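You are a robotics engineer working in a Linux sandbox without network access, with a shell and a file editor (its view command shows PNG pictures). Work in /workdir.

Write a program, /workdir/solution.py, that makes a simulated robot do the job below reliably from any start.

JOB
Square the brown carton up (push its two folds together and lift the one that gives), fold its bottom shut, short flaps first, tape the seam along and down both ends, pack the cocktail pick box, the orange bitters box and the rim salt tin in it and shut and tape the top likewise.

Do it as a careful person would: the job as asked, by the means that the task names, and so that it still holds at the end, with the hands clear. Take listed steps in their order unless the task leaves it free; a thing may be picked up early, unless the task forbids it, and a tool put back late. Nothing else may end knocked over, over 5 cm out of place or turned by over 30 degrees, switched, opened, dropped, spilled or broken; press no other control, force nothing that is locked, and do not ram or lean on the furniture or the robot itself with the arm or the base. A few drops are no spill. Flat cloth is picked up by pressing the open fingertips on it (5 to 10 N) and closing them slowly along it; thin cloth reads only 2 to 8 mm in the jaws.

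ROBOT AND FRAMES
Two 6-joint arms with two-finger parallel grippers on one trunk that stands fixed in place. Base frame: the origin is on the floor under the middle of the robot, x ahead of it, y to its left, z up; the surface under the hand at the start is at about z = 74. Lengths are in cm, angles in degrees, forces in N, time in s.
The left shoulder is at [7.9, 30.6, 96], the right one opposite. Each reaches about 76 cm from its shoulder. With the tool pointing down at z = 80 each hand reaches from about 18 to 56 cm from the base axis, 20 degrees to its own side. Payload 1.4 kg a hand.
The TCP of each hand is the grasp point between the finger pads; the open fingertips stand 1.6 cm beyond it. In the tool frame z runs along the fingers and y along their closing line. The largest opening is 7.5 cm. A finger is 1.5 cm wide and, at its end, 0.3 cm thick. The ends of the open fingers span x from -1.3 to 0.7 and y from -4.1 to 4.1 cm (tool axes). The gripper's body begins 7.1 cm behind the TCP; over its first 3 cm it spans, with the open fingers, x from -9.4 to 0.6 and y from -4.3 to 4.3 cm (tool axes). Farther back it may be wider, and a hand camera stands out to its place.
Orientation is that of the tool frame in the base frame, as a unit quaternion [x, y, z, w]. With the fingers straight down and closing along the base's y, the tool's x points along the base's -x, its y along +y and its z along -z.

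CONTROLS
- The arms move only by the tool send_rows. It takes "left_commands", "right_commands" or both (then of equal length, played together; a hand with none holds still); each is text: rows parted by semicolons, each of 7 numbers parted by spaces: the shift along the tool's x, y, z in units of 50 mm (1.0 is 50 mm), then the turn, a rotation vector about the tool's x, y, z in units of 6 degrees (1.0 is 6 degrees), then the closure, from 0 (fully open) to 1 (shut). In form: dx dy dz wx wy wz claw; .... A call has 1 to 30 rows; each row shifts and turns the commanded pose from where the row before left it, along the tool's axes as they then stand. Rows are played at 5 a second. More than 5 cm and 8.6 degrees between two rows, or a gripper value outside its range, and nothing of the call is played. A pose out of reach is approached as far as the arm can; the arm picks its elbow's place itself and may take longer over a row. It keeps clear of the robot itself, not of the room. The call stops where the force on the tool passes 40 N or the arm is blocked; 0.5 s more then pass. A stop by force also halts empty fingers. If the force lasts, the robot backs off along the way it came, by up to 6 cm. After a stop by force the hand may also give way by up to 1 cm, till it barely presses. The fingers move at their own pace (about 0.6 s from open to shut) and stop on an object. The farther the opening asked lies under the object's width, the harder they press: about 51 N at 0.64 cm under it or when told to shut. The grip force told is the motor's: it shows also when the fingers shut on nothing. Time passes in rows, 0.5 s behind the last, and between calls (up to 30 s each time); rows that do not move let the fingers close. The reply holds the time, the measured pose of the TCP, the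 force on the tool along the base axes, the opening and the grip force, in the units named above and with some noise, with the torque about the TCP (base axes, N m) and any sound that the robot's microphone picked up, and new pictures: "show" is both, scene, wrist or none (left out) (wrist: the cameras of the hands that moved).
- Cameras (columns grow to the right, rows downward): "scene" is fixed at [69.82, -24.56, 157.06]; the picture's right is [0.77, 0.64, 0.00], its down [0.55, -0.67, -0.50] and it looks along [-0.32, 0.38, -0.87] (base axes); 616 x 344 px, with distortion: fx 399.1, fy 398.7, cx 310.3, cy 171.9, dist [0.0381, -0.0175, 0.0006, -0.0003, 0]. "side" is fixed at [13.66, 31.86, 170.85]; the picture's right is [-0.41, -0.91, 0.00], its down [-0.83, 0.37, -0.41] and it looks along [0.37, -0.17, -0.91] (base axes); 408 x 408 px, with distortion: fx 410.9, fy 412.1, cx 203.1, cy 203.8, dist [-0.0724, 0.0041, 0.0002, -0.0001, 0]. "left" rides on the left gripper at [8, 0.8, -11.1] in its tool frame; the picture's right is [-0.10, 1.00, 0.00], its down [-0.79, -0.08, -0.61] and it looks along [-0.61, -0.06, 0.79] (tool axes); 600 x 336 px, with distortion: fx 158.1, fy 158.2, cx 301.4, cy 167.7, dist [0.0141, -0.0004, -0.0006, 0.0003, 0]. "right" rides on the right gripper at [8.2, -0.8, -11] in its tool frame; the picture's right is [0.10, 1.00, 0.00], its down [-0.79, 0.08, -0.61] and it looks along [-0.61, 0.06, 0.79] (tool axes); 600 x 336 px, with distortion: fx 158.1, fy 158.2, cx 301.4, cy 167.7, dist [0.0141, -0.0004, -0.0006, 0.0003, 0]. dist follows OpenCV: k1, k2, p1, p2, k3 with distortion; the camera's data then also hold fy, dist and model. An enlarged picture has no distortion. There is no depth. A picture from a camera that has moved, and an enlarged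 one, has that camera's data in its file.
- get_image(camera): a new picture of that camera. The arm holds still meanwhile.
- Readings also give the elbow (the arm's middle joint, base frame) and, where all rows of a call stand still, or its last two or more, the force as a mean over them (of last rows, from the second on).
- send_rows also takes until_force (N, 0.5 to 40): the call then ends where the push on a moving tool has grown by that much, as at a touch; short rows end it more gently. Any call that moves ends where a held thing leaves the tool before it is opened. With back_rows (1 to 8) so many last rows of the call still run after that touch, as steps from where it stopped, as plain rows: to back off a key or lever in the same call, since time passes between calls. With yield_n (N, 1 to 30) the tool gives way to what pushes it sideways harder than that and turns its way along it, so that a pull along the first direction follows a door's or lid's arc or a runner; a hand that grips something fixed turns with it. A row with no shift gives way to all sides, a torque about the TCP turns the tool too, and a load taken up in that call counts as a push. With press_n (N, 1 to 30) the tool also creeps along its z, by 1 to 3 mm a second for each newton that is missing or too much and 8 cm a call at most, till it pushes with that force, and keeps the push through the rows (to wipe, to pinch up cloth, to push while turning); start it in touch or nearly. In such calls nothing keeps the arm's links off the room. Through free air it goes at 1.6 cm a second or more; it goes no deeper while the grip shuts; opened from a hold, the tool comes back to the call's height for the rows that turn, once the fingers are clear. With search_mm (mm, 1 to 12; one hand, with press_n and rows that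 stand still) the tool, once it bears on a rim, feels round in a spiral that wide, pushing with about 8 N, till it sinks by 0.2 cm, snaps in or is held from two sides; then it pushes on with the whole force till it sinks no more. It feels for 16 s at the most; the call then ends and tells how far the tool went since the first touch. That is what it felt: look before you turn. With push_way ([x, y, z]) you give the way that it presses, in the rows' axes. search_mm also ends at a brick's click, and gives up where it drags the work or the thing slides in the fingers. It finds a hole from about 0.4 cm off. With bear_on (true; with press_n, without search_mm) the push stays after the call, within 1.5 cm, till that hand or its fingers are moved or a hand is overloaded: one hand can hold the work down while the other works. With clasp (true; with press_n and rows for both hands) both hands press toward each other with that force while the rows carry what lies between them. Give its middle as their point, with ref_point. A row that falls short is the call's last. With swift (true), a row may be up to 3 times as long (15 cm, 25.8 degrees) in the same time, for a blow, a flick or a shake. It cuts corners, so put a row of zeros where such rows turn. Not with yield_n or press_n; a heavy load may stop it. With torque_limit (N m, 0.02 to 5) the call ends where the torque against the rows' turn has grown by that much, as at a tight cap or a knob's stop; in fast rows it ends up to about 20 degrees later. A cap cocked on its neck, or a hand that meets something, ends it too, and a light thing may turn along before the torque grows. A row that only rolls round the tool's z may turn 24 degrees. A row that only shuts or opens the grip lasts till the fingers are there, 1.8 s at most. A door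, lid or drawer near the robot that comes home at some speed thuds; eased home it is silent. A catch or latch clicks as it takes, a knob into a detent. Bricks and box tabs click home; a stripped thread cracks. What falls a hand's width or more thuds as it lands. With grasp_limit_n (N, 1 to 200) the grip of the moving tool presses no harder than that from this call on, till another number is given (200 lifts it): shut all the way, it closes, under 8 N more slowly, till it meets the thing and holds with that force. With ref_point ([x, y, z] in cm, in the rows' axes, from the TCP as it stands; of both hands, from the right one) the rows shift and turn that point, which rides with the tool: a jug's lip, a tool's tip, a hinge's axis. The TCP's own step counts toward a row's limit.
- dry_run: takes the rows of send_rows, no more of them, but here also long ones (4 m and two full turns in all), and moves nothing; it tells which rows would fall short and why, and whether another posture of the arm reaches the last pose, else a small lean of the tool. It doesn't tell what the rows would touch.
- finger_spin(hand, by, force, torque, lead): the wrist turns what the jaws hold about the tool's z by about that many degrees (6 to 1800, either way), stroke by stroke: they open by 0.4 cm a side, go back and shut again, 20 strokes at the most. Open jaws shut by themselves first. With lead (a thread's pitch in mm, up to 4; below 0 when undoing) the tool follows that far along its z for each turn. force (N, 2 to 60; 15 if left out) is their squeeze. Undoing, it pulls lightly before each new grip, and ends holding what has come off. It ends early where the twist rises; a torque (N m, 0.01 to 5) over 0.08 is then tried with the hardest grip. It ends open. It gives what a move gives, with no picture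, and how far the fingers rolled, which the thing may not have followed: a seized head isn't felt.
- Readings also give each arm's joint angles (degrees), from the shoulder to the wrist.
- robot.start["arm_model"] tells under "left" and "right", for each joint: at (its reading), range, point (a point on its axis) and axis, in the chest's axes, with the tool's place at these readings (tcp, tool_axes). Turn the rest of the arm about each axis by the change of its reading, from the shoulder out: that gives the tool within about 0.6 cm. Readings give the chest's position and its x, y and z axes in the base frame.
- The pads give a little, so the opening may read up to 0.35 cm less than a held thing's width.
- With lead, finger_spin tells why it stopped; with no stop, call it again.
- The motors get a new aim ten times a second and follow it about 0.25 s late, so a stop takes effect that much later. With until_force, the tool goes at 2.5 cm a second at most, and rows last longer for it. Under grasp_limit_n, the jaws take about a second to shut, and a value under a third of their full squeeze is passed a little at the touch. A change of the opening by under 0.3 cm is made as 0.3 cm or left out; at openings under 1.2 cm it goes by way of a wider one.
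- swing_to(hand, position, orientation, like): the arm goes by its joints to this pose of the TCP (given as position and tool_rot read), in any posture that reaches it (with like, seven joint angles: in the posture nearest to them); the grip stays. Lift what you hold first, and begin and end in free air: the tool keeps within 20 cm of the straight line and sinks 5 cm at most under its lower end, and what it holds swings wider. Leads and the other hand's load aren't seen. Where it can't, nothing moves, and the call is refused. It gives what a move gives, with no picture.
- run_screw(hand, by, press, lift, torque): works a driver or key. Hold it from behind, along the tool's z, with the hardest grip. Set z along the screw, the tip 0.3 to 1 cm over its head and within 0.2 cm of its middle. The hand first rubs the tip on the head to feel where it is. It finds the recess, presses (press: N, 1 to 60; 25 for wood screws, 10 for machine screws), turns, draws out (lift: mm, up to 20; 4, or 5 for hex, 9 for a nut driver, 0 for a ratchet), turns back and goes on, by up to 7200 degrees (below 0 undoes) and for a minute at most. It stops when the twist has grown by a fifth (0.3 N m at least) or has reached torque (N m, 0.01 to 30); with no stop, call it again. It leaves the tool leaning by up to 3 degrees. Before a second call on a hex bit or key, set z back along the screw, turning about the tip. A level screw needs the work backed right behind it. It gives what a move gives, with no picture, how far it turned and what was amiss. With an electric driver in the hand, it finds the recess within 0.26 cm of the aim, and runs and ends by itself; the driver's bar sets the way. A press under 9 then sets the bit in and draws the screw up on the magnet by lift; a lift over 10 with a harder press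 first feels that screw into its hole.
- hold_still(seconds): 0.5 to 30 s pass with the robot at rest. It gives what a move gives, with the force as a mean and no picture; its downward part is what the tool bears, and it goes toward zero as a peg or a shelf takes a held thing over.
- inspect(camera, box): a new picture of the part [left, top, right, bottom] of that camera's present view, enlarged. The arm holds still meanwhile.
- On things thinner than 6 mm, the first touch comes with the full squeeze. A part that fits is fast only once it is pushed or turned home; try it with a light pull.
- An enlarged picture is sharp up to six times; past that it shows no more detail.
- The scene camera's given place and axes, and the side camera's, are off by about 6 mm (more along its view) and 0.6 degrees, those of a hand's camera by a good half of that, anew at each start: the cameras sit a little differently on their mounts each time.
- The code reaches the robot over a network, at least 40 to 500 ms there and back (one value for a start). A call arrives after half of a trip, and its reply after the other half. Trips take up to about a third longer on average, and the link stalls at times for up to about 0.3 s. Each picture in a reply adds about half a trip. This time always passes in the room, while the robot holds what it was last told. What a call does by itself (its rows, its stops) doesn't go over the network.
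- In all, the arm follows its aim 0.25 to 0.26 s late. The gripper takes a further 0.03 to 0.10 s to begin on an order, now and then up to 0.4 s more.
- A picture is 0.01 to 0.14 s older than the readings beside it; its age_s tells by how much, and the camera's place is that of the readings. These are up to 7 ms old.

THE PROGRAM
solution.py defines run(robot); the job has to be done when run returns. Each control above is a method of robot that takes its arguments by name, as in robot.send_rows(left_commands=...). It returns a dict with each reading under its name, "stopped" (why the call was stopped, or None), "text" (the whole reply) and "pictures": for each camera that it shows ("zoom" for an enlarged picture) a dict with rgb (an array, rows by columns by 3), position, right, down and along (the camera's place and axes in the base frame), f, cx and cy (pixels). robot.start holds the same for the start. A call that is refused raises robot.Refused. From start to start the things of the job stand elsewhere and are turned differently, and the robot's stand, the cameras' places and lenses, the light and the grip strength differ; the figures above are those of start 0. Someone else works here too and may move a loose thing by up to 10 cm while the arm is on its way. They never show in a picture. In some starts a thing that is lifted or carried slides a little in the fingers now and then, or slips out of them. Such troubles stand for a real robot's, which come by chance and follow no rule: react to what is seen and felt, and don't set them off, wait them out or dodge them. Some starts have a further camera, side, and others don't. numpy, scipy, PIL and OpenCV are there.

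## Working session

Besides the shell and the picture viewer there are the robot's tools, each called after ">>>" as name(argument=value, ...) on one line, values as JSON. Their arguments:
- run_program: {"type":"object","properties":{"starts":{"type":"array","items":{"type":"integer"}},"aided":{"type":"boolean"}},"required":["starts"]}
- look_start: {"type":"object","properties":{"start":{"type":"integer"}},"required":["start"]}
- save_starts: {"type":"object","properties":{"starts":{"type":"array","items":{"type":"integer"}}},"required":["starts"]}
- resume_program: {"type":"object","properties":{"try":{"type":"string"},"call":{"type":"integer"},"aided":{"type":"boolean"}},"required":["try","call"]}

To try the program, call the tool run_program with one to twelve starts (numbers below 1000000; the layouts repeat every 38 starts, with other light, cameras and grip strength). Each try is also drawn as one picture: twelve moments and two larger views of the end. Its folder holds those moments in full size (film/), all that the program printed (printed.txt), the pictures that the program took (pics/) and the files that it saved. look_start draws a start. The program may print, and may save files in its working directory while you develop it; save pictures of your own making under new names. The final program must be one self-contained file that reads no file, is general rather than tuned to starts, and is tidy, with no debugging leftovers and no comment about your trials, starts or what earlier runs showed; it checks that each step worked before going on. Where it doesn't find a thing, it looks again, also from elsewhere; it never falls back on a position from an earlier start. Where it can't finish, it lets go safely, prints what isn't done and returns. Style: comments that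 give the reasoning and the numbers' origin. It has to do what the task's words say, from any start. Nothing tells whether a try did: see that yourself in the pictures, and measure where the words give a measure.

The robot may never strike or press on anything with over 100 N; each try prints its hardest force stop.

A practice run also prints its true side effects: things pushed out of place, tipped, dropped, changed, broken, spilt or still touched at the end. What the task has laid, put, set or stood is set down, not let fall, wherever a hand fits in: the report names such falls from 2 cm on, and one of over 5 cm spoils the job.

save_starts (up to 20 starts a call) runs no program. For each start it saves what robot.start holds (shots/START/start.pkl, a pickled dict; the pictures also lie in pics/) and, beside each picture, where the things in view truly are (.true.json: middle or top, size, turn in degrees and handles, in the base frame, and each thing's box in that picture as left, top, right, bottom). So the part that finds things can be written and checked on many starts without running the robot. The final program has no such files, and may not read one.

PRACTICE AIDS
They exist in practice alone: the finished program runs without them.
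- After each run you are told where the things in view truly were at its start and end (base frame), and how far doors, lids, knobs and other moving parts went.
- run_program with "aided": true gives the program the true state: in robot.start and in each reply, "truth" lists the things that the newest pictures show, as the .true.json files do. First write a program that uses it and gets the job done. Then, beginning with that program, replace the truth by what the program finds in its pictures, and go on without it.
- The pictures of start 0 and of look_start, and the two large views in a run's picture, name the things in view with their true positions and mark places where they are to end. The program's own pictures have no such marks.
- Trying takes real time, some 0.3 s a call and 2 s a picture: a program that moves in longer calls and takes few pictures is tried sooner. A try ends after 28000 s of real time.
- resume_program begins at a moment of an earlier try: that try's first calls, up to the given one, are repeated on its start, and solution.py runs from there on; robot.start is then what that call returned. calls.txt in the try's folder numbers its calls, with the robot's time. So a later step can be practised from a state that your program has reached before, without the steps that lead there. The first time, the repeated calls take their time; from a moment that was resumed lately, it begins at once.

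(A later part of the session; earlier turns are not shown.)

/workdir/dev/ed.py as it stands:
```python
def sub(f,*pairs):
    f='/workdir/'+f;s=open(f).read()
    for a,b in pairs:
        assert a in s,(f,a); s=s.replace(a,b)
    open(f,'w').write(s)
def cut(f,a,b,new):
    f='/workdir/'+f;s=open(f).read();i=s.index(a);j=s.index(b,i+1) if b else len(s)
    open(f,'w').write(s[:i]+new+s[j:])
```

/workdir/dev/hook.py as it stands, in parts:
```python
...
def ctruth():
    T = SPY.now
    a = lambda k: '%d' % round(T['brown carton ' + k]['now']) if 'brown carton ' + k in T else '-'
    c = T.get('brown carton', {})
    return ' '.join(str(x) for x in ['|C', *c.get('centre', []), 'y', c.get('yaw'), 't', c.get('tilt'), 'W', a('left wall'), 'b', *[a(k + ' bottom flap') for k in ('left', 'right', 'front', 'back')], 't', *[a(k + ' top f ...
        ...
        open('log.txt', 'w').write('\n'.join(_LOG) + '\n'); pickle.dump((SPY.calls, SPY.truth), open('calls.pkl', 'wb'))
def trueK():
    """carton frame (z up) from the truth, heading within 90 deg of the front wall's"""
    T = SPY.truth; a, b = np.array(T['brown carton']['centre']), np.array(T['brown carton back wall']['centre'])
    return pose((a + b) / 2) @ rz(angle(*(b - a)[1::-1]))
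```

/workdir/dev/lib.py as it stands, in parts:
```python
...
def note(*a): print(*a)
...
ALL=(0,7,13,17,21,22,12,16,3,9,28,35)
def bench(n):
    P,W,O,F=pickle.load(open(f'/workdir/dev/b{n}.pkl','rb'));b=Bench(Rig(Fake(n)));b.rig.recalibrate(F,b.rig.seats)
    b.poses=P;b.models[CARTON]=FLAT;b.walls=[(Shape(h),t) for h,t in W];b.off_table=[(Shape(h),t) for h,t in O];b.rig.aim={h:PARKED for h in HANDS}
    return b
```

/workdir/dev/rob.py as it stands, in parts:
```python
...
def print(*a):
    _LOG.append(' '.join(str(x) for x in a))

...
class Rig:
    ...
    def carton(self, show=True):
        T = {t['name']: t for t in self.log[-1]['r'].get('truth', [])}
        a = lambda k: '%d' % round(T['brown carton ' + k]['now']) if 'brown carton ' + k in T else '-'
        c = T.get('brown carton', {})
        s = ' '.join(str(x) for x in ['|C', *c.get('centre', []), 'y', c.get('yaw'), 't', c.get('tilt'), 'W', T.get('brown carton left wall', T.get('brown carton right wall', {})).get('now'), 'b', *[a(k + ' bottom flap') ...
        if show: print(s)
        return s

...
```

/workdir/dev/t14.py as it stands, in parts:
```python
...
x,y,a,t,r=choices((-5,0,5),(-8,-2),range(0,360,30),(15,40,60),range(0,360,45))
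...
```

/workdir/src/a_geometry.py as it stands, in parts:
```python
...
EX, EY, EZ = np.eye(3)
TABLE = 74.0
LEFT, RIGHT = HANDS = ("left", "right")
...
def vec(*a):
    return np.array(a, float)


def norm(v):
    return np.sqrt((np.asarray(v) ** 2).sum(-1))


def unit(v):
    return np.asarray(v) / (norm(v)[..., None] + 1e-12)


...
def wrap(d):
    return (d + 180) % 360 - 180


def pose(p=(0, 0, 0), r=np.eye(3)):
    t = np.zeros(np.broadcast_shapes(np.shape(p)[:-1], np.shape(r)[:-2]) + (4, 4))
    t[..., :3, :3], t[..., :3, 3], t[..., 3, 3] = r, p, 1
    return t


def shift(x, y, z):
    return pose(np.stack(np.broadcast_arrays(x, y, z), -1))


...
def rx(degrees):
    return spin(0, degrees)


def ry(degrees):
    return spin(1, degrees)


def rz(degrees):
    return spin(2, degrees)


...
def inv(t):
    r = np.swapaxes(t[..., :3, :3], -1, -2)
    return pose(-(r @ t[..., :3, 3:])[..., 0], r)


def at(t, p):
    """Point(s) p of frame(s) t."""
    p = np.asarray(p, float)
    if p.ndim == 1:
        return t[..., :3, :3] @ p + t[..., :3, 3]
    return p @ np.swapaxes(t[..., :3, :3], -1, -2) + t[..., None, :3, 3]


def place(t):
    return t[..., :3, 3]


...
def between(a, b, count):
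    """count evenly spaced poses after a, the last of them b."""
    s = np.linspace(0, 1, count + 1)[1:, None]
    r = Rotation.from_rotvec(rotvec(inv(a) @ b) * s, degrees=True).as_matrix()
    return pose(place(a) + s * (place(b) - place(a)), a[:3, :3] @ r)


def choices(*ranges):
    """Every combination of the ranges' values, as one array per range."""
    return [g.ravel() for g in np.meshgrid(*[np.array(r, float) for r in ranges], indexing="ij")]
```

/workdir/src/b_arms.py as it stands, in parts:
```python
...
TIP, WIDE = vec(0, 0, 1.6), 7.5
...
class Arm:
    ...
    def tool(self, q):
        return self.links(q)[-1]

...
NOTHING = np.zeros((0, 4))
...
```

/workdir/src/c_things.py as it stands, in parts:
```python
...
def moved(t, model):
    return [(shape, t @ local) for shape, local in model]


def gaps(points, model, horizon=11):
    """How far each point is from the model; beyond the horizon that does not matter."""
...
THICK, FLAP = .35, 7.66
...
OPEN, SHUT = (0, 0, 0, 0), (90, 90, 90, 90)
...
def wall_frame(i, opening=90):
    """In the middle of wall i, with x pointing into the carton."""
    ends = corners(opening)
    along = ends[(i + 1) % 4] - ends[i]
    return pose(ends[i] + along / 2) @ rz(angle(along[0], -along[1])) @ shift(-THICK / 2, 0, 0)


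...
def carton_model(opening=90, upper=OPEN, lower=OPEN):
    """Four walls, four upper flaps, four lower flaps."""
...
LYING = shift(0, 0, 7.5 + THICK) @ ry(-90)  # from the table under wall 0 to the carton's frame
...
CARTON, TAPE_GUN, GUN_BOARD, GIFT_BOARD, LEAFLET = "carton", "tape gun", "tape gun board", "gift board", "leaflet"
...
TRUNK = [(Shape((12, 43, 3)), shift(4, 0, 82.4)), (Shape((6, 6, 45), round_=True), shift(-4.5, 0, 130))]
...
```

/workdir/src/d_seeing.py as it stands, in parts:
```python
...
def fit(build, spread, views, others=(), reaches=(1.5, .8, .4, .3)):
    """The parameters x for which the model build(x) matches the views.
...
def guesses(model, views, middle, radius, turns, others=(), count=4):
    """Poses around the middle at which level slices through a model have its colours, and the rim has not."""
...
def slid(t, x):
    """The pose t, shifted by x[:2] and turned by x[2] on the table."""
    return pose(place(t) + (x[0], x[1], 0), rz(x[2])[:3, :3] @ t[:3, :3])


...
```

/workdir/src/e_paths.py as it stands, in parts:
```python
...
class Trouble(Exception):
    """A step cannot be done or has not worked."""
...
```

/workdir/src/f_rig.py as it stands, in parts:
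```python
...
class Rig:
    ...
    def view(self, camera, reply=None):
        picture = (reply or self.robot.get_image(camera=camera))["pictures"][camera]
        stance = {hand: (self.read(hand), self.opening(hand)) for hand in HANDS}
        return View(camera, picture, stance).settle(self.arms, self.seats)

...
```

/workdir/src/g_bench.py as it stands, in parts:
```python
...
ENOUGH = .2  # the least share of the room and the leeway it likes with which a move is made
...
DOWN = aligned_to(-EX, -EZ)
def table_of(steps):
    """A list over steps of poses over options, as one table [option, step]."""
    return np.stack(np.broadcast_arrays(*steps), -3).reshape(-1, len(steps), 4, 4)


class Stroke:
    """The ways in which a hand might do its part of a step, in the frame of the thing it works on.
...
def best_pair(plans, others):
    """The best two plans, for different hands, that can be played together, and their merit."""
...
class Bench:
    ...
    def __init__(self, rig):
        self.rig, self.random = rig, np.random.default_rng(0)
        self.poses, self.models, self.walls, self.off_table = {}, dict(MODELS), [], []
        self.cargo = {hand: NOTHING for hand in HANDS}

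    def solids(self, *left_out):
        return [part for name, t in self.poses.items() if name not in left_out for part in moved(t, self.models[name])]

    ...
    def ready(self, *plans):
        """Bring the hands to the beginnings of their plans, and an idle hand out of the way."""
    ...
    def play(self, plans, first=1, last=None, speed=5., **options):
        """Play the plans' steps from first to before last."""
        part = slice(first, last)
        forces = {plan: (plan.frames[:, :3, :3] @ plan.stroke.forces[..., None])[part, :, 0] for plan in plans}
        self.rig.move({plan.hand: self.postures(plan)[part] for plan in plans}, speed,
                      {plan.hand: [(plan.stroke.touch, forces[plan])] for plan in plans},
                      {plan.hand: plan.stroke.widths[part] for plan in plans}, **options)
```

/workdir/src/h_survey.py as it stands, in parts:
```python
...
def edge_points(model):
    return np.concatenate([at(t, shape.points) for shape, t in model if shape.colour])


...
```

```bash
cd /workdir/dev
cat > ../src/i_carton.py <<'E'


# ---------------------------------------------------------------- keeping track of the carton

def set_carton(bench, frame=None, **folds):
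    """Note where the carton is and how it is folded (the arguments of carton_model)."""
    bench.folds.update(folds)
    bench.models[CARTON] = carton_model(**bench.folds)
    if frame is not None:
        bench.poses[CARTON] = frame


def pictures(bench):
    return [bench.rig.view(camera) for camera in (*bench.rig.seats, *HANDS)]


def look(bench, flaps=(), skew=1.):
    """Find the carton anew, with the angles of these upper flaps; skew is the doubt about its squareness."""
    views, others = pictures(bench), bench.solids(CARTON)
    frame, (opening, upper, lower) = bench.poses[CARTON], bench.folds.values()
    spread = [2, 2, 8, skew] + [10 if i in flaps else .01 for i in range(4)]

    def fitted(frame):
        x, share, count = fit(lambda x: moved(slid(frame, x), carton_model(opening + x[3], upper + x[4:], lower)),
                              spread, views, others)
        return share * (count > 40), slid(frame, x), x

    results = [fitted(frame)]
    if results[0][0] < .6:
        level = pose(r=frame[:3, :3])
        results += [fitted(guess @ level) for guess in
                    guesses(moved(level, bench.models[CARTON]), views, place(frame), 14, range(-40, 41, 8), others)]
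    share, frame, x = max(results, key=lambda result: result[0])
    note('look', share, len(results), place(frame) - place(bench.poses[CARTON]), x[2:], cerr(frame, opening + x[3]))
    if share < .35:
        raise Trouble("the carton does not look as it should")
    set_carton(bench, frame, opening=opening + x[3], upper=upper + x[4:])
    return views


def lowest(frames, points):
    return at(frames, points)[..., 2].min(-1)


def spots(bench, frame, turns):
    """Places where the carton, level as in this frame and turned by the turns, stands free; the nearest first."""
    x, y, turn = choices(range(20, 63, 3), range(-45, 46, 3), turns)
    frames = shift(x, y, frame[2, 3]) @ rz(turn) @ pose(r=frame[:3, :3])
    frames = frames[np.argsort(norm(place(frames) - place(frame)) + np.abs(wrap(turn)) / 8)]
    frames = frames[gaps(at(frames, edge_points(bench.models[CARTON][:4])[::4]), bench.off_table).min(1) > 0]
    return frames[carton_room(bench, frames) > 2]


def carton_room(bench, frames):
    return gaps(at(frames, edge_points(bench.models[CARTON])[::5]), bench.solids(CARTON) + bench.walls + TRUNK).min(-1)


def best_of(candidates, judges, good=.85):
    """The candidate whose worst merit is highest, or the first that is good, and that merit."""
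    best, judges = (None, ENOUGH), list(judges)
    for candidate in candidates:
        worst = 1
        for judge in judges:
            worst = min(worst, judge(candidate))
            if worst <= best[1]:
                judges.insert(0, judges.pop(judges.index(judge)))  # it is likely to turn down the next one too
                break
        else:
            best = candidate, worst
            if worst >= good:
                break
    return best


def best_plan(bench, stroke, frames, hands=HANDS, **options):
    """The merit of the best plan for either hand, and that plan, in a tuple."""
    plans = [plan for hand in hands for plan in bench.plans(hand, stroke, frames, **options)[:1]]
    best = max(plans, key=lambda plan: plan.merit + plan.liking, default=None)
    return (best.merit, (best,)) if best else (-1, ())


def both_plans(bench, strokes, frames, most=60):
    """The merit of the best plans for the left and the right hand's stroke, and those plans."""
    right = bench.plans(RIGHT, strokes[1], frames, most=most)
    return best_pair(right and bench.plans(LEFT, strokes[0], frames, most=most), right)


def begin(bench, planner, what, **doubts):
    """Bring the hands to the carton, and see that it has stayed put meanwhile. Returns their plans."""
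    for _ in range(4):
        frame = bench.poses[CARTON]
        merit, plans = planner(frame)
        if not plans:
            raise Trouble(f"the hands cannot get at the carton to {what}")
        note(what, merit, [plan.hand for plan in plans])
        bench.ready(*plans)
        look(bench, **doubts)
        change = bench.poses[CARTON] @ inv(frame)
        if max(norm(place(change @ t) - place(t)) for _, t in moved(frame, bench.models[CARTON])) < 1.2:
            for plan in plans:
                plan.frames = change @ plan.frames
            return plans
    raise Trouble("the carton does not stay put")


# ---------------------------------------------------------------- carrying the carton

def tips_at(x, y, z, turn):
    """The tool, turned so, with the fingertips at that point."""
    return shift(x, y, z) @ turn @ pose(-TIP)


def pinch(bench, wall):
    """Shut fingertips press the middle of a wall with 6 N, their whole edge on it, so that it cannot swivel."""
    around, tilt, flip = choices(range(0, 360, 15), (38, 50, 65, 80), (0, 180))
    turn = rx(around) @ ry(-tilt) @ rz(90 + flip) @ DOWN
    off, frame = np.array([2.5] + 10 * [.35] + [2.5]), wall_frame(wall, bench.folds["opening"])
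    return Stroke(table_of([frame @ tips_at(-gap, 0, 0, turn) for gap in off]), len(off) * [bench.models[CARTON]],
                  forces=np.outer(6 * (off < 1), frame[:3, 0]))


def carrier(bench):
    """The planner for carrying the carton, as it is now folded, between both hands from one frame to another."""
    pinches, points = [pinch(bench, wall) for wall in range(4)], edge_points(bench.models[CARTON])

    def plan(start, goal):
        way = np.concatenate([[start], between(start, goal, 7)])
        for height in (2, 8):
            lifted = shift(0, 0, TABLE + height - lowest(way, points)) @ way
            if carton_room(bench, lifted).min() > min(1.5, carton_room(bench, start) - .1):
                frames = np.concatenate([[start, start], lifted, [shift(0, 0, -.15) @ goal] * 2])
                # Only walls that stand upright all the way can be held.
                upright = [wall for wall in range(4) if np.abs((way @ wall_frame(wall))[:, 2, 0]).max() < .4]
                return max([both_plans(bench, (pinches[wall], pinches[wall - 2]), frames) for wall in upright],
                           key=lambda result: result[0], default=(-1, ()))
        return -1, ()
    return plan


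def carry(bench, goal):
    plan = carrier(bench)
    plans = begin(bench, lambda frame: plan(frame, goal), "carry it")
    bench.play(plans, 0, 2, speed=4)
    bench.play(plans, 2, -2, speed=8)
    bench.play(plans, -2, -1, speed=4)
    set_carton(bench, shift(0, 0, .15) @ plans[0].frames[-1])
    bench.play(plans, -1, speed=4)
    look(bench)
E
cat > ../src/j_square.py <<'E'


# ---------------------------------------------------------------- squaring up
# These strokes are laid out on the table under the carton's lower long wall, with y along the
# flat carton. Its left fold lies on the table; the right one stands 0.6 cm off it, and gives.

OPENINGS = (20, 35, 50, 70, 90, 105, 120, 135, 150, 135, 120, 105, 90)
RIGHT_CREASE = vec(0, -10.5, THICK)


@functools.cache
def squeeze(hand):
    """Feel for the table, push on the fold with 15 N, lift the right one, and follow the folds as they near.

    The creases spring back by a third, so the carton is pressed past square, to their stop at 135 degrees.
    """
    steps = [(2, 0, (11.8, 3), (-26.9, 3)), (2, 0, (11.5, -.4), (-26.7, -.4)), (2, 0, (11.4, .4), (-26.7, .7)),
             (2, 0, (11.2, 0), (-26, .7)), (2, 6, (11.2, 0), (-25.3, .7)), (2, 15, (11.2, 0), (-25.3, .7)),
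             (12, 15, (11.2, 0), (-25.3, 3.7))]
    for opening, force in zip(OPENINGS, (8, 6, 4, 3, 3, 3, 3, 3, 3, 1, 0, 0, 0)):
        left = RIGHT_CREASE + at(rx(max(opening - 90, 0)), 21 * EY) + (0, .4, .1)
        right = RIGHT_CREASE + at(rx(-min(opening, 90)), -15 * EY) + (0, -.2, -.1)
        steps.append((min(opening, 135), force, left[1:], right[1:]))
    steps.append((90, 0, (13.5, 2), (-14, 17)))
    side = 1 if hand == LEFT else -1
    yaw, pitch, tilt, flip = choices((-20, 0, 20), range(-45, 46, 15), (33, 42), (0, 180))
    tools, scenes, forces = [], [], []
    for opening, force, *tips in steps:
        mine, other = np.array(tips)[::side]
        lean = tilt + (hand == LEFT) * min(opening, 90) / 12
        tools.append(inv(LYING) @ tips_at(0, *mine, rz(yaw) @ ry(pitch) @ rx(-side * lean) @ rz(flip) @ DOWN))
        rocked = pose(RIGHT_CREASE) @ rx(max(opening - 90, 0)) @ pose(-RIGHT_CREASE)
        scenes.append(moved(inv(LYING) @ rocked @ LYING, carton_model(opening)))
        forces.append(force * unit(vec(0, *(other - mine))) @ LYING[:3, :3])
    return Stroke(table_of(tools), scenes, forces=forces, touching=4,
                  liking=-np.abs(yaw) / 150 - np.abs(pitch) / 150 - (tilt - 33) / 100)


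@functools.cache
def drag():
    """Both open fingertips press on the flat carton, and take it along."""
    x, y, yaw, pitch = choices((0, 4, 8), (-12, -7.5, -3, 2), range(0, 360, 20), (-15, 0, 20, 40))
    heights = np.array([3.5] + 8 * [1.1] + [3.5])
    return Stroke(table_of([inv(LYING) @ tips_at(x, y, z, rz(yaw) @ ry(-pitch) @ DOWN) for z in heights]),
                  len(heights) * [carton_model(2)], 7., np.outer(-8 * (heights < 2), LYING[2, :3]),
                  liking=-np.hypot(x, y + 7.5) / 50 - np.abs(pitch) / 200)


def square_up(bench):
    def squeezing(frame):
        merit, plans = both_plans(bench, [squeeze(hand) for hand in HANDS], frame)
        room = gaps(at(frame, edge_points(carton_model(45) + carton_model())), bench.solids(CARTON) + TRUNK).min()
        return min(merit + sum(plan.liking for plan in plans), room / 1.5), plans

    def dragging(start, goal):
        way = between(start, goal, 7)
        if carton_room(bench, way).min() < min(1, carton_room(bench, start) - .1):
            return -1, ()
        return best_plan(bench, drag(), np.concatenate([[start, start], way, [goal]]), most=40)

    for height in (0, .2, -.2, .1, .35, -.1):
        for _ in range(3):
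            frame = bench.poses[CARTON]
            merit = squeezing(frame)[0]
            if merit > .6:
                break
            goal, better = best_of(spots(bench, frame, range(-60, 61, 10)),
                                   [lambda goal: squeezing(goal)[0], lambda goal: dragging(frame, goal)[0]])
            note('slide', merit, better, place(frame), goal is not None and place(goal))
            if goal is None or better < merit + .15:
                break
            plans = begin(bench, lambda start: dragging(start, goal), "slide it")
            bench.play(plans, 0, 2, speed=4)
            bench.play(plans, 2)
            set_carton(bench, plans[0].frames[-1])
            look(bench)
        plans = begin(bench, squeezing, "square it up")
        if opened(bench, plans, height):
            break
    else:
        raise Trouble("neither fold of the carton gives")
    farthest = 8 + OPENINGS.index(150)
    bench.play(plans, 7, farthest)
    bench.rig.robot.hold_still(seconds=8)  # the creases set with time
    bench.play(plans, farthest)
    set_carton(bench, opening=90)
    look(bench, skew=10)


def opened(bench, plans, height):
    """Push the folds together and lift the right one, with its fingertips so much higher than usual."""
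    def tips():
        return np.array([at(bench.rig.tool(hand), TIP) for hand in HANDS])

    bench.play(plans, 0, 2, speed=4, rest=2)
    for plan, tip, extra in zip(plans, tips(), (0, height)):
        plan.frames = shift(0, 0, np.clip(tip[2] - TABLE, -.3, .8) + extra) @ plan.frames
    note('table', tips()[:, 2] - TABLE)
    bench.play(plans, 2, 6, speed=4)
    before = tips()
    bench.play(plans, 6, 7, speed=4)
    note('gave', norm(np.subtract(*before)), norm(np.subtract(*tips())), ctruth())
    if norm(np.subtract(*tips())) < norm(np.subtract(*before)) - .7:
        return True
    bench.play(plans, 5, 1, speed=4)
    bench.play(plans, 0, 1)
    look(bench)
    return False
E
python3 - <<'E'
from ed import *
sub('src/g_bench.py',("        self.cargo = {hand: NOTHING for hand in HANDS}\n","        self.cargo = {hand: NOTHING for hand in HANDS}\n        self.folds = dict(opening=2, upper=OPEN, lower=OPEN)\n"),
("        part = slice(first, last)\n","        part = slice(first, last, -1 if last is not None and 0 <= last < first else 1)\n"),("from first to before last.","from first to before last, forward or backward."))
open('/workdir/src/h_survey.py','a').write("    set_carton(bench, bench.poses[CARTON] @ LYING)\n")
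cut('dev/hook.py','def trueK',None,'''def cerr(frame, opening):
    T = SPY.now; W = np.array([place(frame @ wall_frame(i, opening)) for i in range(4)]); out = []
    for k in ('brown carton', 'brown carton back wall', 'brown carton left wall', 'brown carton right wall'):
        if k in T: d = W - T[k]['centre']; out.append(d[norm(d).argmin()])
    return 'err %s %.1f ' % (np.mean(out, 0), norm(np.array(out)).max()) + ctruth() if out else ''
''')
E
cat >> lib.py <<'E'
class Dummy:
    def hold_still(s,**k): pass
def dry(n):
    """bench whose moves only update the aims"""
    global look
    b=bench(n);r=b.rig;r.robot=Dummy();set_carton(b,b.poses[CARTON]@LYING)
    def move(paths,speed=8,loads=None,widths=None,rest=1,**o):
        for h,q in paths.items(): r.aim[h]=np.array(q)[-1];r.width[h]=float(np.ravel((widths or {}).get(h,r.width[h]))[-1])
    r.move=move;r.opening=lambda h:r.width[h];r.posture=lambda h:r.aim[h]
    G=globals();G['look']=lambda *a,**k:None;G['opened']=lambda *a:True
    return b
E
cat > t15.py <<'E'
from lib import *
import lib
for n in ALL[int(sys.argv[1])::2]:
    b=dry(n);t0=time.time();L=[];lib.note=lambda *a:L.append(' '.join('%.2f'%x if isinstance(x,float) else str(x) for x in a))
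    try:
        square_up(b)
    except Trouble as e: L.append(repr(e))
    print(n,*L,'%.0fs'%(time.time()-t0),sep=' | ',flush=True)
E
python3 t15.py 0 & python3 t15.py 1; wait
```

```text
0 | slide -1 0.20 [41.28 12.29 81.85] False | Trouble('the hands cannot get at the carton to square it up') | 3s
7 | slide -1 0.20 [41.26  7.39 81.85] False | Trouble('the hands cannot get at the carton to square it up') | 3s
13 | slide -1 0.20 [34.8  -2.7  81.85] False | Trouble('the hands cannot get at the carton to square it up') | 4s
17 | slide -1.86 0.20 [27.77  2.5  81.85] False | Trouble('the hands cannot get at the carton to square it up') | 4s
22 | slide -1 0.20 [48.45  9.32 81.85] False | Trouble('the hands cannot get at the carton to square it up') | 3s
21 | slide -1 0.20 [34.8  12.3  81.85] False | Trouble('the hands cannot get at the carton to square it up') | 4s
16 | slide -1 0.20 [30.9  29.59 81.85] False | Trouble('the hands cannot get at the carton to square it up') | 3s
12 | slide -1 0.20 [32.01 25.32 81.85] False | Trouble('the hands cannot get at the carton to square it up') | 2s
9 | slide -1.96 0.20 [ 26.62 -16.46  81.85] False | Trouble('the hands cannot get at the carton to square it up') | 3s
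3 | slide -1.94 0.20 [ 35.12 -16.06  81.85] False | Trouble('the hands cannot get at the carton to square it up') | 3s
28 | slide -1 0.20 [ 38.74 -27.08  81.85] False | Trouble('the hands cannot get at the carton to square it up') | 1s
35 | slide -1.96 0.20 [ 26.1  -17.91  81.85] False | Trouble('the hands cannot get at the carton to square it up') | 3s
```

```bash
cd /workdir && wc -l src/*.py && cat src/a_geometry.py src/b_arms.py src/c_things.py
```

```text
  120 src/a_geometry.py
  124 src/b_arms.py
  141 src/c_things.py
  224 src/d_seeing.py
   70 src/e_paths.py
  101 src/f_rig.py
  177 src/g_bench.py
  212 src/h_survey.py
  148 src/i_carton.py
  108 src/j_square.py
 1425 total
import functools
import itertools

import cv2
import numpy as np
from scipy.spatial.transform import Rotation

# ---------------------------------------------------------------- geometry
# Poses are 4 x 4 matrices (or stacks of them), in cm and degrees.

EX, EY, EZ = np.eye(3)
TABLE = 74.0
LEFT, RIGHT = HANDS = ("left", "right")
OTHER = {LEFT: RIGHT, RIGHT: LEFT}


def vec(*a):
    return np.array(a, float)


def norm(v):
    return np.sqrt((np.asarray(v) ** 2).sum(-1))


def unit(v):
    return np.asarray(v) / (norm(v)[..., None] + 1e-12)


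def dot(a, b):
    return (a * b).sum(-1)


def sin(d):
    return np.sin(np.radians(d))


def cos(d):
    return np.cos(np.radians(d))


def angle(y, x):
    return np.degrees(np.arctan2(y, x))


def wrap(d):
    return (d + 180) % 360 - 180


def pose(p=(0, 0, 0), r=np.eye(3)):
    t = np.zeros(np.broadcast_shapes(np.shape(p)[:-1], np.shape(r)[:-2]) + (4, 4))
    t[..., :3, :3], t[..., :3, 3], t[..., 3, 3] = r, p, 1
    return t


def shift(x, y, z):
    return pose(np.stack(np.broadcast_arrays(x, y, z), -1))


def spin(axis, degrees):
    i, j = (axis + 1) % 3, (axis + 2) % 3
    t = np.zeros(np.shape(degrees) + (4, 4))
    t[..., axis, axis] = t[..., 3, 3] = 1
    t[..., i, i] = t[..., j, j] = cos(degrees)
    t[..., j, i] = sin(degrees)
    t[..., i, j] = -t[..., j, i]
    return t


def rx(degrees):
    return spin(0, degrees)


def ry(degrees):
    return spin(1, degrees)


def rz(degrees):
    return spin(2, degrees)


def nudge(x):
    """The pose for a shift and a rotation vector."""
    return pose(x[:3], cv2.Rodrigues(np.radians(x[3:6]))[0])


def inv(t):
    r = np.swapaxes(t[..., :3, :3], -1, -2)
    return pose(-(r @ t[..., :3, 3:])[..., 0], r)


def at(t, p):
    """Point(s) p of frame(s) t."""
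    p = np.asarray(p, float)
    if p.ndim == 1:
        return t[..., :3, :3] @ p + t[..., :3, 3]
    return p @ np.swapaxes(t[..., :3, :3], -1, -2) + t[..., None, :3, 3]


def place(t):
    return t[..., :3, 3]


def heading(t, axis=0):
    return angle(t[..., 1, axis], t[..., 0, axis])


def rotvec(t):
    return Rotation.from_matrix(t[..., :3, :3]).as_rotvec(degrees=True)


def between(a, b, count):
    """count evenly spaced poses after a, the last of them b."""
    s = np.linspace(0, 1, count + 1)[1:, None]
    r = Rotation.from_rotvec(rotvec(inv(a) @ b) * s, degrees=True).as_matrix()
    return pose(place(a) + s * (place(b) - place(a)), a[:3, :3] @ r)


def choices(*ranges):
    """Every combination of the ranges' values, as one array per range."""
    return [g.ravel() for g in np.meshgrid(*[np.array(r, float) for r in ranges], indexing="ij")]


# ---------------------------------------------------------------- the arms
# Link lengths and ranges are those of robot.start["arm_model"]. The joints are: azimuth,
# shoulder, elbow, wrist pitch, wrist swing and roll. A posture q holds their true angles.

MOUNT = {LEFT: vec(6, 30, 96), RIGHT: vec(6, -30, 96)}
LOW = vec(-148, -88, 25, -88, -88, -118)
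HIGH = vec(148, 118, 175, 88, 88, 118)
LINKS = [(shift(0, 0, 0), 2, 1), (shift(2, 0, 0), 1, 1), (shift(0, 0, 26.4), 1, 1),
         (shift(-6, 0, 24.5), 1, 1), (shift(0, 0, 7.4), 0, -1), (shift(0, 0, 0), 2, 1)]
TOOL = shift(4.4, 0, 16.63)
TIP, WIDE = vec(0, 0, 1.6), 7.5
WEIGHTS = [(1, (0, 0, 13), 12.7), (2, (-6, 0, 12), 9.8), (3, (-3, 0, 5), 7.8), (5, (0, 0, 6), 8.8)]
SOFTNESS = np.degrees(1 / vec(260, 260, 260, 12, 12, 10))  # degrees that a motor gives per N m

# What the motors' readings leave out, as usual value and spread: the joints' zeros, their
# flex per N m, the arm's seat on the trunk and the camera's on the hand.
FAULTS, FAULT_SPREADS = np.array(
    [(0, 1), (0, 1), (0, 1), (0, 3), (0, 2), (0, 5)]
    + [(.03, .001), (.035, .03), (.02, .03), (.45, .25), (.9, .3), (.5, .001)]
    + [(0, .6), (0, .4), (-.35, .3), (0, .5), (-1.2, .5), (0, .001)]
    + [(0, .3)] * 3 + [(0, .35)] * 3).T


class Arm:
    """The kinematics of one arm with its faults; without them, as the robot believes it to be."""

    def __init__(self, hand, faults=0 * FAULTS):
        self.hand, self.faults = hand, faults
        self.zeros, self.flex, seat, camera = np.split(faults, (6, 12, 18))
        self.base, self.camera_seat = pose(MOUNT[hand]) @ nudge(seat), nudge(camera)

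    def links(self, q):
        """The frames of the six links and the tool."""
        t, frames = self.base, []
        for i, (step, axis, sign) in enumerate(LINKS):
            t = t @ step @ spin(axis, sign * q[..., i])
            frames.append(t)
        return frames + [t @ TOOL]

    def tool(self, q):
        return self.links(q)[-1]

    def joints(self, t):
        """Closed-form inverse of tool. Beyond reach, the elbow leaves its range."""
        t = inv(self.base) @ t
        x, z, wrist = t[..., :3, 0], t[..., :3, 2], at(t, -place(TOOL))
        azimuth = angle(wrist[..., 1], wrist[..., 0])
        out = np.stack([cos(azimuth), sin(azimuth), 0 * azimuth], -1)
        pitch = wrap(angle(dot(z, out), z[..., 2]) - 130) + 130
        swing = np.degrees(np.arcsin(np.clip(dot(z, np.cross(EZ, out)), -1, 1)))
        unrolled = cos(pitch)[..., None] * out - sin(pitch)[..., None] * EZ
        roll = angle(dot(np.cross(unrolled, x), z), dot(unrolled, x))
        r, h = dot(wrist, out) - 2 - 7.4 * sin(pitch), wrist[..., 2] - 7.4 * cos(pitch)
        upper, fore = 26.4, np.hypot(6, 24.5)
        c = (r * r + h * h - upper ** 2 - fore ** 2) / (2 * upper * fore)
        bend = np.degrees(np.arccos(np.clip(c, -1, 1)))
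        shoulder = angle(r, h) - angle(fore * sin(bend), upper + fore * cos(bend))
        elbow = bend + angle(6, 24.5)
        return np.stack([azimuth, shoulder, elbow - 200 * np.maximum(c - 1, 0),
                         pitch - shoulder - elbow, swing, roll], -1)

    def leeway(self, q):
        """Degrees to the nearest end of a joint's range."""
        return np.minimum(q - self.zeros - LOW, HIGH + self.zeros - q).min(-1)

    def torques(self, q, loads):
        """The joints' torques for exerting these (link, point on it, force) loads."""
        frames, torque = self.links(q), 0 * q
        axes = np.stack([sign * f[..., :3, axis] for f, (_, axis, sign) in zip(frames, LINKS)], -2)
        pivots = np.stack([place(f) for f in frames[:6]], -2)
        for link, point, force in loads:
            lever = at(frames[link], point)[..., None, :] - pivots
            torque = torque + dot(axes, np.cross(lever, force[..., None, :])) / 100 * (np.arange(6) <= link)
        return torque

    def misreading(self, q):
        """True angles less read ones, for an empty hand."""
        weights = [(link, point, weight * EZ) for link, point, weight in WEIGHTS]
        return self.zeros - self.flex * self.torques(q, weights)


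def beads(a, b, count):
    return list(np.linspace(a, b, count))


# The arm as balls (x, y, z, radius) in the frames of its links, measured from pictures.
ARM_BALLS = [np.array(balls) for balls in (
    [(0, 0, -7, 3.8), (1, 0, -1, 4.8)],
    beads((0, 0, 6, 3.4), (0, 0, 21, 3.4), 5) + [(0, 0, 26.4, 4.8)],
    [(-4.5, 0, 3, 4.6)] + beads((-6, 0, 8, 3.3), (-6, 0, 20, 3.3), 4) + [(-6, 0, 24.5, 4.5)],
    [(-3.5, 0, 3.5, 3.6), (-6.8, 0, 7.4, 3.7)])]
# In the tool's frame: the wrist, the gripper's body with its camera, and one finger from its
# tip to its heel, with y counted from its inner face.
WRIST = [(-4.4, 0, -16.6, 3.6), (-4.4, 0, -12.6, 3.6)]
PALM = ([(x, y, -8.4, 1.9) for x in (-7.8, -4.4, -1) for y in (-2.9, 0, 2.9)]
        + beads((1.5, 0, -11.5, 1), (5.5, 0, -11.5, 1), 3) + [(8.6, 0, -11.8, 1.9)])
FINGER = np.array([(0, .15, 1.2, .45), (-.3, .3, .2, .6), (-.3, .5, -1.2, .85), (-1.7, .5, -1, .8),
                   (-.5, .9, -3, 1.1), (-3.4, 1, -2.6, 1.2), (-.9, 1.4, -5.3, 1.5),
                   (-4.4, 1.4, -4.6, 1.6), (-6.4, 1.2, -3.9, 1.3), (-8.4, 1.2, -4.5, 1.3)])
PARTS = ARM_BALLS + [WRIST, PALM, FINGER, FINGER * (1, -1, 1, 1)]
PART_OF = np.repeat(range(len(PARTS)), [len(part) for part in PARTS])
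RADII, HAND = np.concatenate(PARTS)[:, 3], np.concatenate(PARTS[4:])
NOTHING = np.zeros((0, 4))


def hand_balls(width):
    side = (1. * (PART_OF == 6) - (PART_OF == 7))[PART_OF >= 4]
    return HAND[:, :3] + np.multiply.outer(width, side)[..., None] / 2 * EY


class Body:
    """An arm with its jaws at some width and, as balls in the tool's frame, what it carries."""

    def __init__(self, arm, width=0., cargo=NOTHING):
        self.arm, self.hand, self.cargo = arm, hand_balls(width), cargo[:, :3]
        self.radii = np.concatenate([RADII, cargo[:, 3]])
        self.part = np.concatenate([PART_OF, np.full(len(cargo), 8)])

    def balls(self, q):
        frames = self.arm.links(q)
        return np.concatenate([at(frame, balls[:, :3]) for frame, balls in zip(frames, ARM_BALLS)]
                              + [at(frames[6], self.hand), at(frames[6], self.cargo)], -2)


# ---------------------------------------------------------------- the things
# A model is a list of (shape, pose). Colours are chromaticities as View computes them.

CARD, TAPE, RED = (.11, .13), (.23, .21), (.48, .02)
ORANGE, BLUE, GREEN, PAINT = (.3, .21), (-.07, -.17), (-.18, .09), (-.03, -.11)


class Shape:
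    """A box, or with round_=True an upright cylinder, given by its half sizes."""

    def __init__(self, half, colour=None, round_=False):
        self.half, self.colour, self.round = vec(*half), colour, round_
        if colour is None:
            return
        if round_:
            a = np.arange(0, 360, 15)
            ring = np.stack([cos(a), sin(a), 0 * a], 1) * self.half
        else:
            ring = np.array([(1, 1, 0), (-1, 1, 0), (-1, -1, 0), (1, -1, 0)]) * self.half
        ahead, up = np.roll(ring, -1, 0), EZ * self.half
        sides = unit(np.cross(ahead - ring, EZ))
        samples = []
        for i, (a, b, side) in enumerate(zip(ring, ahead, sides)):
            for start, end, face in ((a + up, b + up, EZ), (a - up, b - up, -EZ),
                                     (a - up, a + up, sides[i - 1])):
                count = round(norm(end - start) / .75)
                samples += [(start + (end - start) * (k + .5) / count, unit(end - start), side, face)
                            for k in range(count)]
        # Points along the edges, the edge's direction there, and the normals of its two faces.
        self.points, self.ways, self.face_a, self.face_b = np.array(samples).transpose(1, 0, 2)

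    def distance(self, p):
        d = np.abs(p) - self.half
        if self.round:
            d = np.stack([norm(p[..., :2]) - self.half[0], d[..., 2]], -1)
        return norm(np.maximum(d, 0)) + np.minimum(d.max(-1), 0)

    def hit(self, eye, rays):
        """How far along each ray it is entered (inf if missed)."""
        with np.errstate(divide="ignore", invalid="ignore"):
            a, b = (-self.half - eye) / rays, (self.half - eye) / rays
            enter, leave = np.minimum(a, b), np.maximum(a, b)
            if self.round:
                square = dot(rays[:, :2], rays[:, :2])
                middle = -(rays[:, :2] @ eye[:2]) / square
                chord = np.sqrt(middle ** 2 - (eye[:2] @ eye[:2] - self.half[0] ** 2) / square)
                enter[:, 0], leave[:, 0] = middle - chord, middle + chord
            enter, leave = enter.max(1), leave.min(1)
            return np.where((enter < leave) & (enter > 0), enter, np.inf)


def moved(t, model):
    return [(shape, t @ local) for shape, local in model]


def gaps(points, model, horizon=11):
    """How far each point is from the model; beyond the horizon that does not matter."""
    flat = points.reshape(-1, 3)
    nearest = np.full(len(flat), 99.)
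    for shape, t in model:
        local = (flat - place(t)) @ t[:3, :3]
        within = np.abs(local) < shape.half + horizon
        close = np.flatnonzero(within[:, 0] & within[:, 1] & within[:, 2])
        nearest[close] = np.minimum(nearest[close], shape.distance(local[close]))
    return nearest.reshape(points.shape[:-1])


# The carton: 21 x 15 inside, card 0.35 thick. Its frame lies in its middle when it is square,
# x across, y along its length and z toward the end that is being shut. The four walls are
# numbered counter-clockwise from the one at -x, so that the even ones are the long ones.
THICK, FLAP = .35, 7.66
HINGE = (5.05, 4.66, 5.05, 4.66)
WALLS = [Shape((THICK / 2, w, h), CARD) for w, h in zip((10.5, 7.5) * 2, HINGE)]
FLAPS = [Shape((THICK / 2, w, FLAP / 2), CARD) for w in (10.25, 7.2) * 2]
OPEN, SHUT = (0, 0, 0, 0), (90, 90, 90, 90)


def corners(opening):
    """The inner corners, when the fold between walls 0 and 3 has opened by that angle."""
    a, b, across = vec(-7.5, 10.5, 0), vec(-7.5, -10.5, 0), 15 * vec(sin(opening), -cos(opening), 0)
    return a, b, b + across, a + across


def wall_frame(i, opening=90):
    """In the middle of wall i, with x pointing into the carton."""
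    ends = corners(opening)
    along = ends[(i + 1) % 4] - ends[i]
    return pose(ends[i] + along / 2) @ rz(angle(along[0], -along[1])) @ shift(-THICK / 2, 0, 0)


def flap_frame(i, fold, opening=90):
    """In the middle of upper flap i's hinge, with z toward its free edge."""
    return wall_frame(i, opening) @ shift(0, 0, HINGE[i]) @ ry(fold)


def carton_model(opening=90, upper=OPEN, lower=OPEN):
    """Four walls, four upper flaps, four lower flaps."""
    walls = [wall_frame(i, opening) for i in range(4)]
    model = list(zip(WALLS, walls))
    for sign, folds in ((1, upper), (-1, lower)):
        model += [(FLAPS[i], walls[i] @ pose(sign * HINGE[i] * EZ) @ ry(sign * folds[i]) @ pose(sign * FLAP / 2 * EZ))
                  for i in range(4)]
    return model


LYING = shift(0, 0, 7.5 + THICK) @ ry(-90)  # from the table under wall 0 to the carton's frame

# The tape gun as it lies on its side: x toward its nose, y toward the side of its blade.
ROLLER, ROLLER_RADIUS, HANDLE_Y = vec(14.05, -5.2, 0), 1.2, -1.7
GUN = [(Shape((6, 1.05, 1.4), RED), shift(-9.3, HANDLE_Y, 0)),
       (Shape((3.7, 3.7, .05), RED, True), shift(3.3, .75, 2.45)),
       (Shape((5.5, 5.5, 2.6), round_=True), shift(3.3, .75, -.25)),
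       (Shape((ROLLER_RADIUS, ROLLER_RADIUS, 2.7), round_=True), pose(ROLLER)),
       (Shape((4, 1.9, 2.7)), shift(9.7, -2.1, 0) @ rz(-35))]
CARTON, TAPE_GUN, GUN_BOARD, GIFT_BOARD, LEAFLET = "carton", "tape gun", "tape gun board", "gift board", "leaflet"
PICKS, BITTERS, SALT = GOODS = ("cocktail pick box", "orange bitters box", "rim salt tin")
BOARD = .9
MODELS = {
    TAPE_GUN: GUN,
    GUN_BOARD: [(Shape((17, 8, BOARD / 2), CARD), pose())],
    GIFT_BOARD: [(Shape((8, 14, BOARD / 2), CARD), pose())],
    LEAFLET: [(Shape((.5, 22, 14.1)), shift(9.65 + 4.4 * side, 0, 13.2) @ ry(-20 * side)) for side in (-1, 1)],
    PICKS: [(Shape((6, 2.25, 1.1), BLUE), pose())],
    BITTERS: [(Shape((5.5, 2, 2), ORANGE), pose())],
    SALT: [(Shape((2.7, 2.7, 1.85), round_=True), pose()), (Shape((2.72, 2.72, 1.35), GREEN, True), shift(0, 0, -.55)),
           (Shape((2.35, 2.35, .05), GREEN, True), shift(0, 0, 1.85))],
}
RESTS = {TAPE_GUN: 2.9, PICKS: 1.1, BITTERS: 2, SALT: 1.9}  # height of a thing's middle over its base
TURNS = {TAPE_GUN: range(0, 360, 10), PICKS: range(0, 180, 12), BITTERS: range(0, 180, 12), SALT: [0]}
# The beam that carries the arms and the mast on it.
TRUNK = [(Shape((12, 43, 3)), shift(4, 0, 82.4)), (Shape((6, 6, 45), round_=True), shift(-4.5, 0, 130))]
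TABLE_TOP = [(Shape((150, 150, 10)), shift(0, 0, TABLE - 10))]
CEILING = [(Shape((150, 150, 10)), shift(0, 0, 150))]  # lamps hang above 140 cm
FLAT, FLAT_MIDDLE = moved(LYING, carton_model(2)), vec(0, -7.5, 0)


def beyond(direction, distance):
    """All that lies farther than the distance in that direction, as a part of a model."""
    return Shape((50, 200, 100)), rz(direction) @ shift(distance + 50, 0, 100)
```

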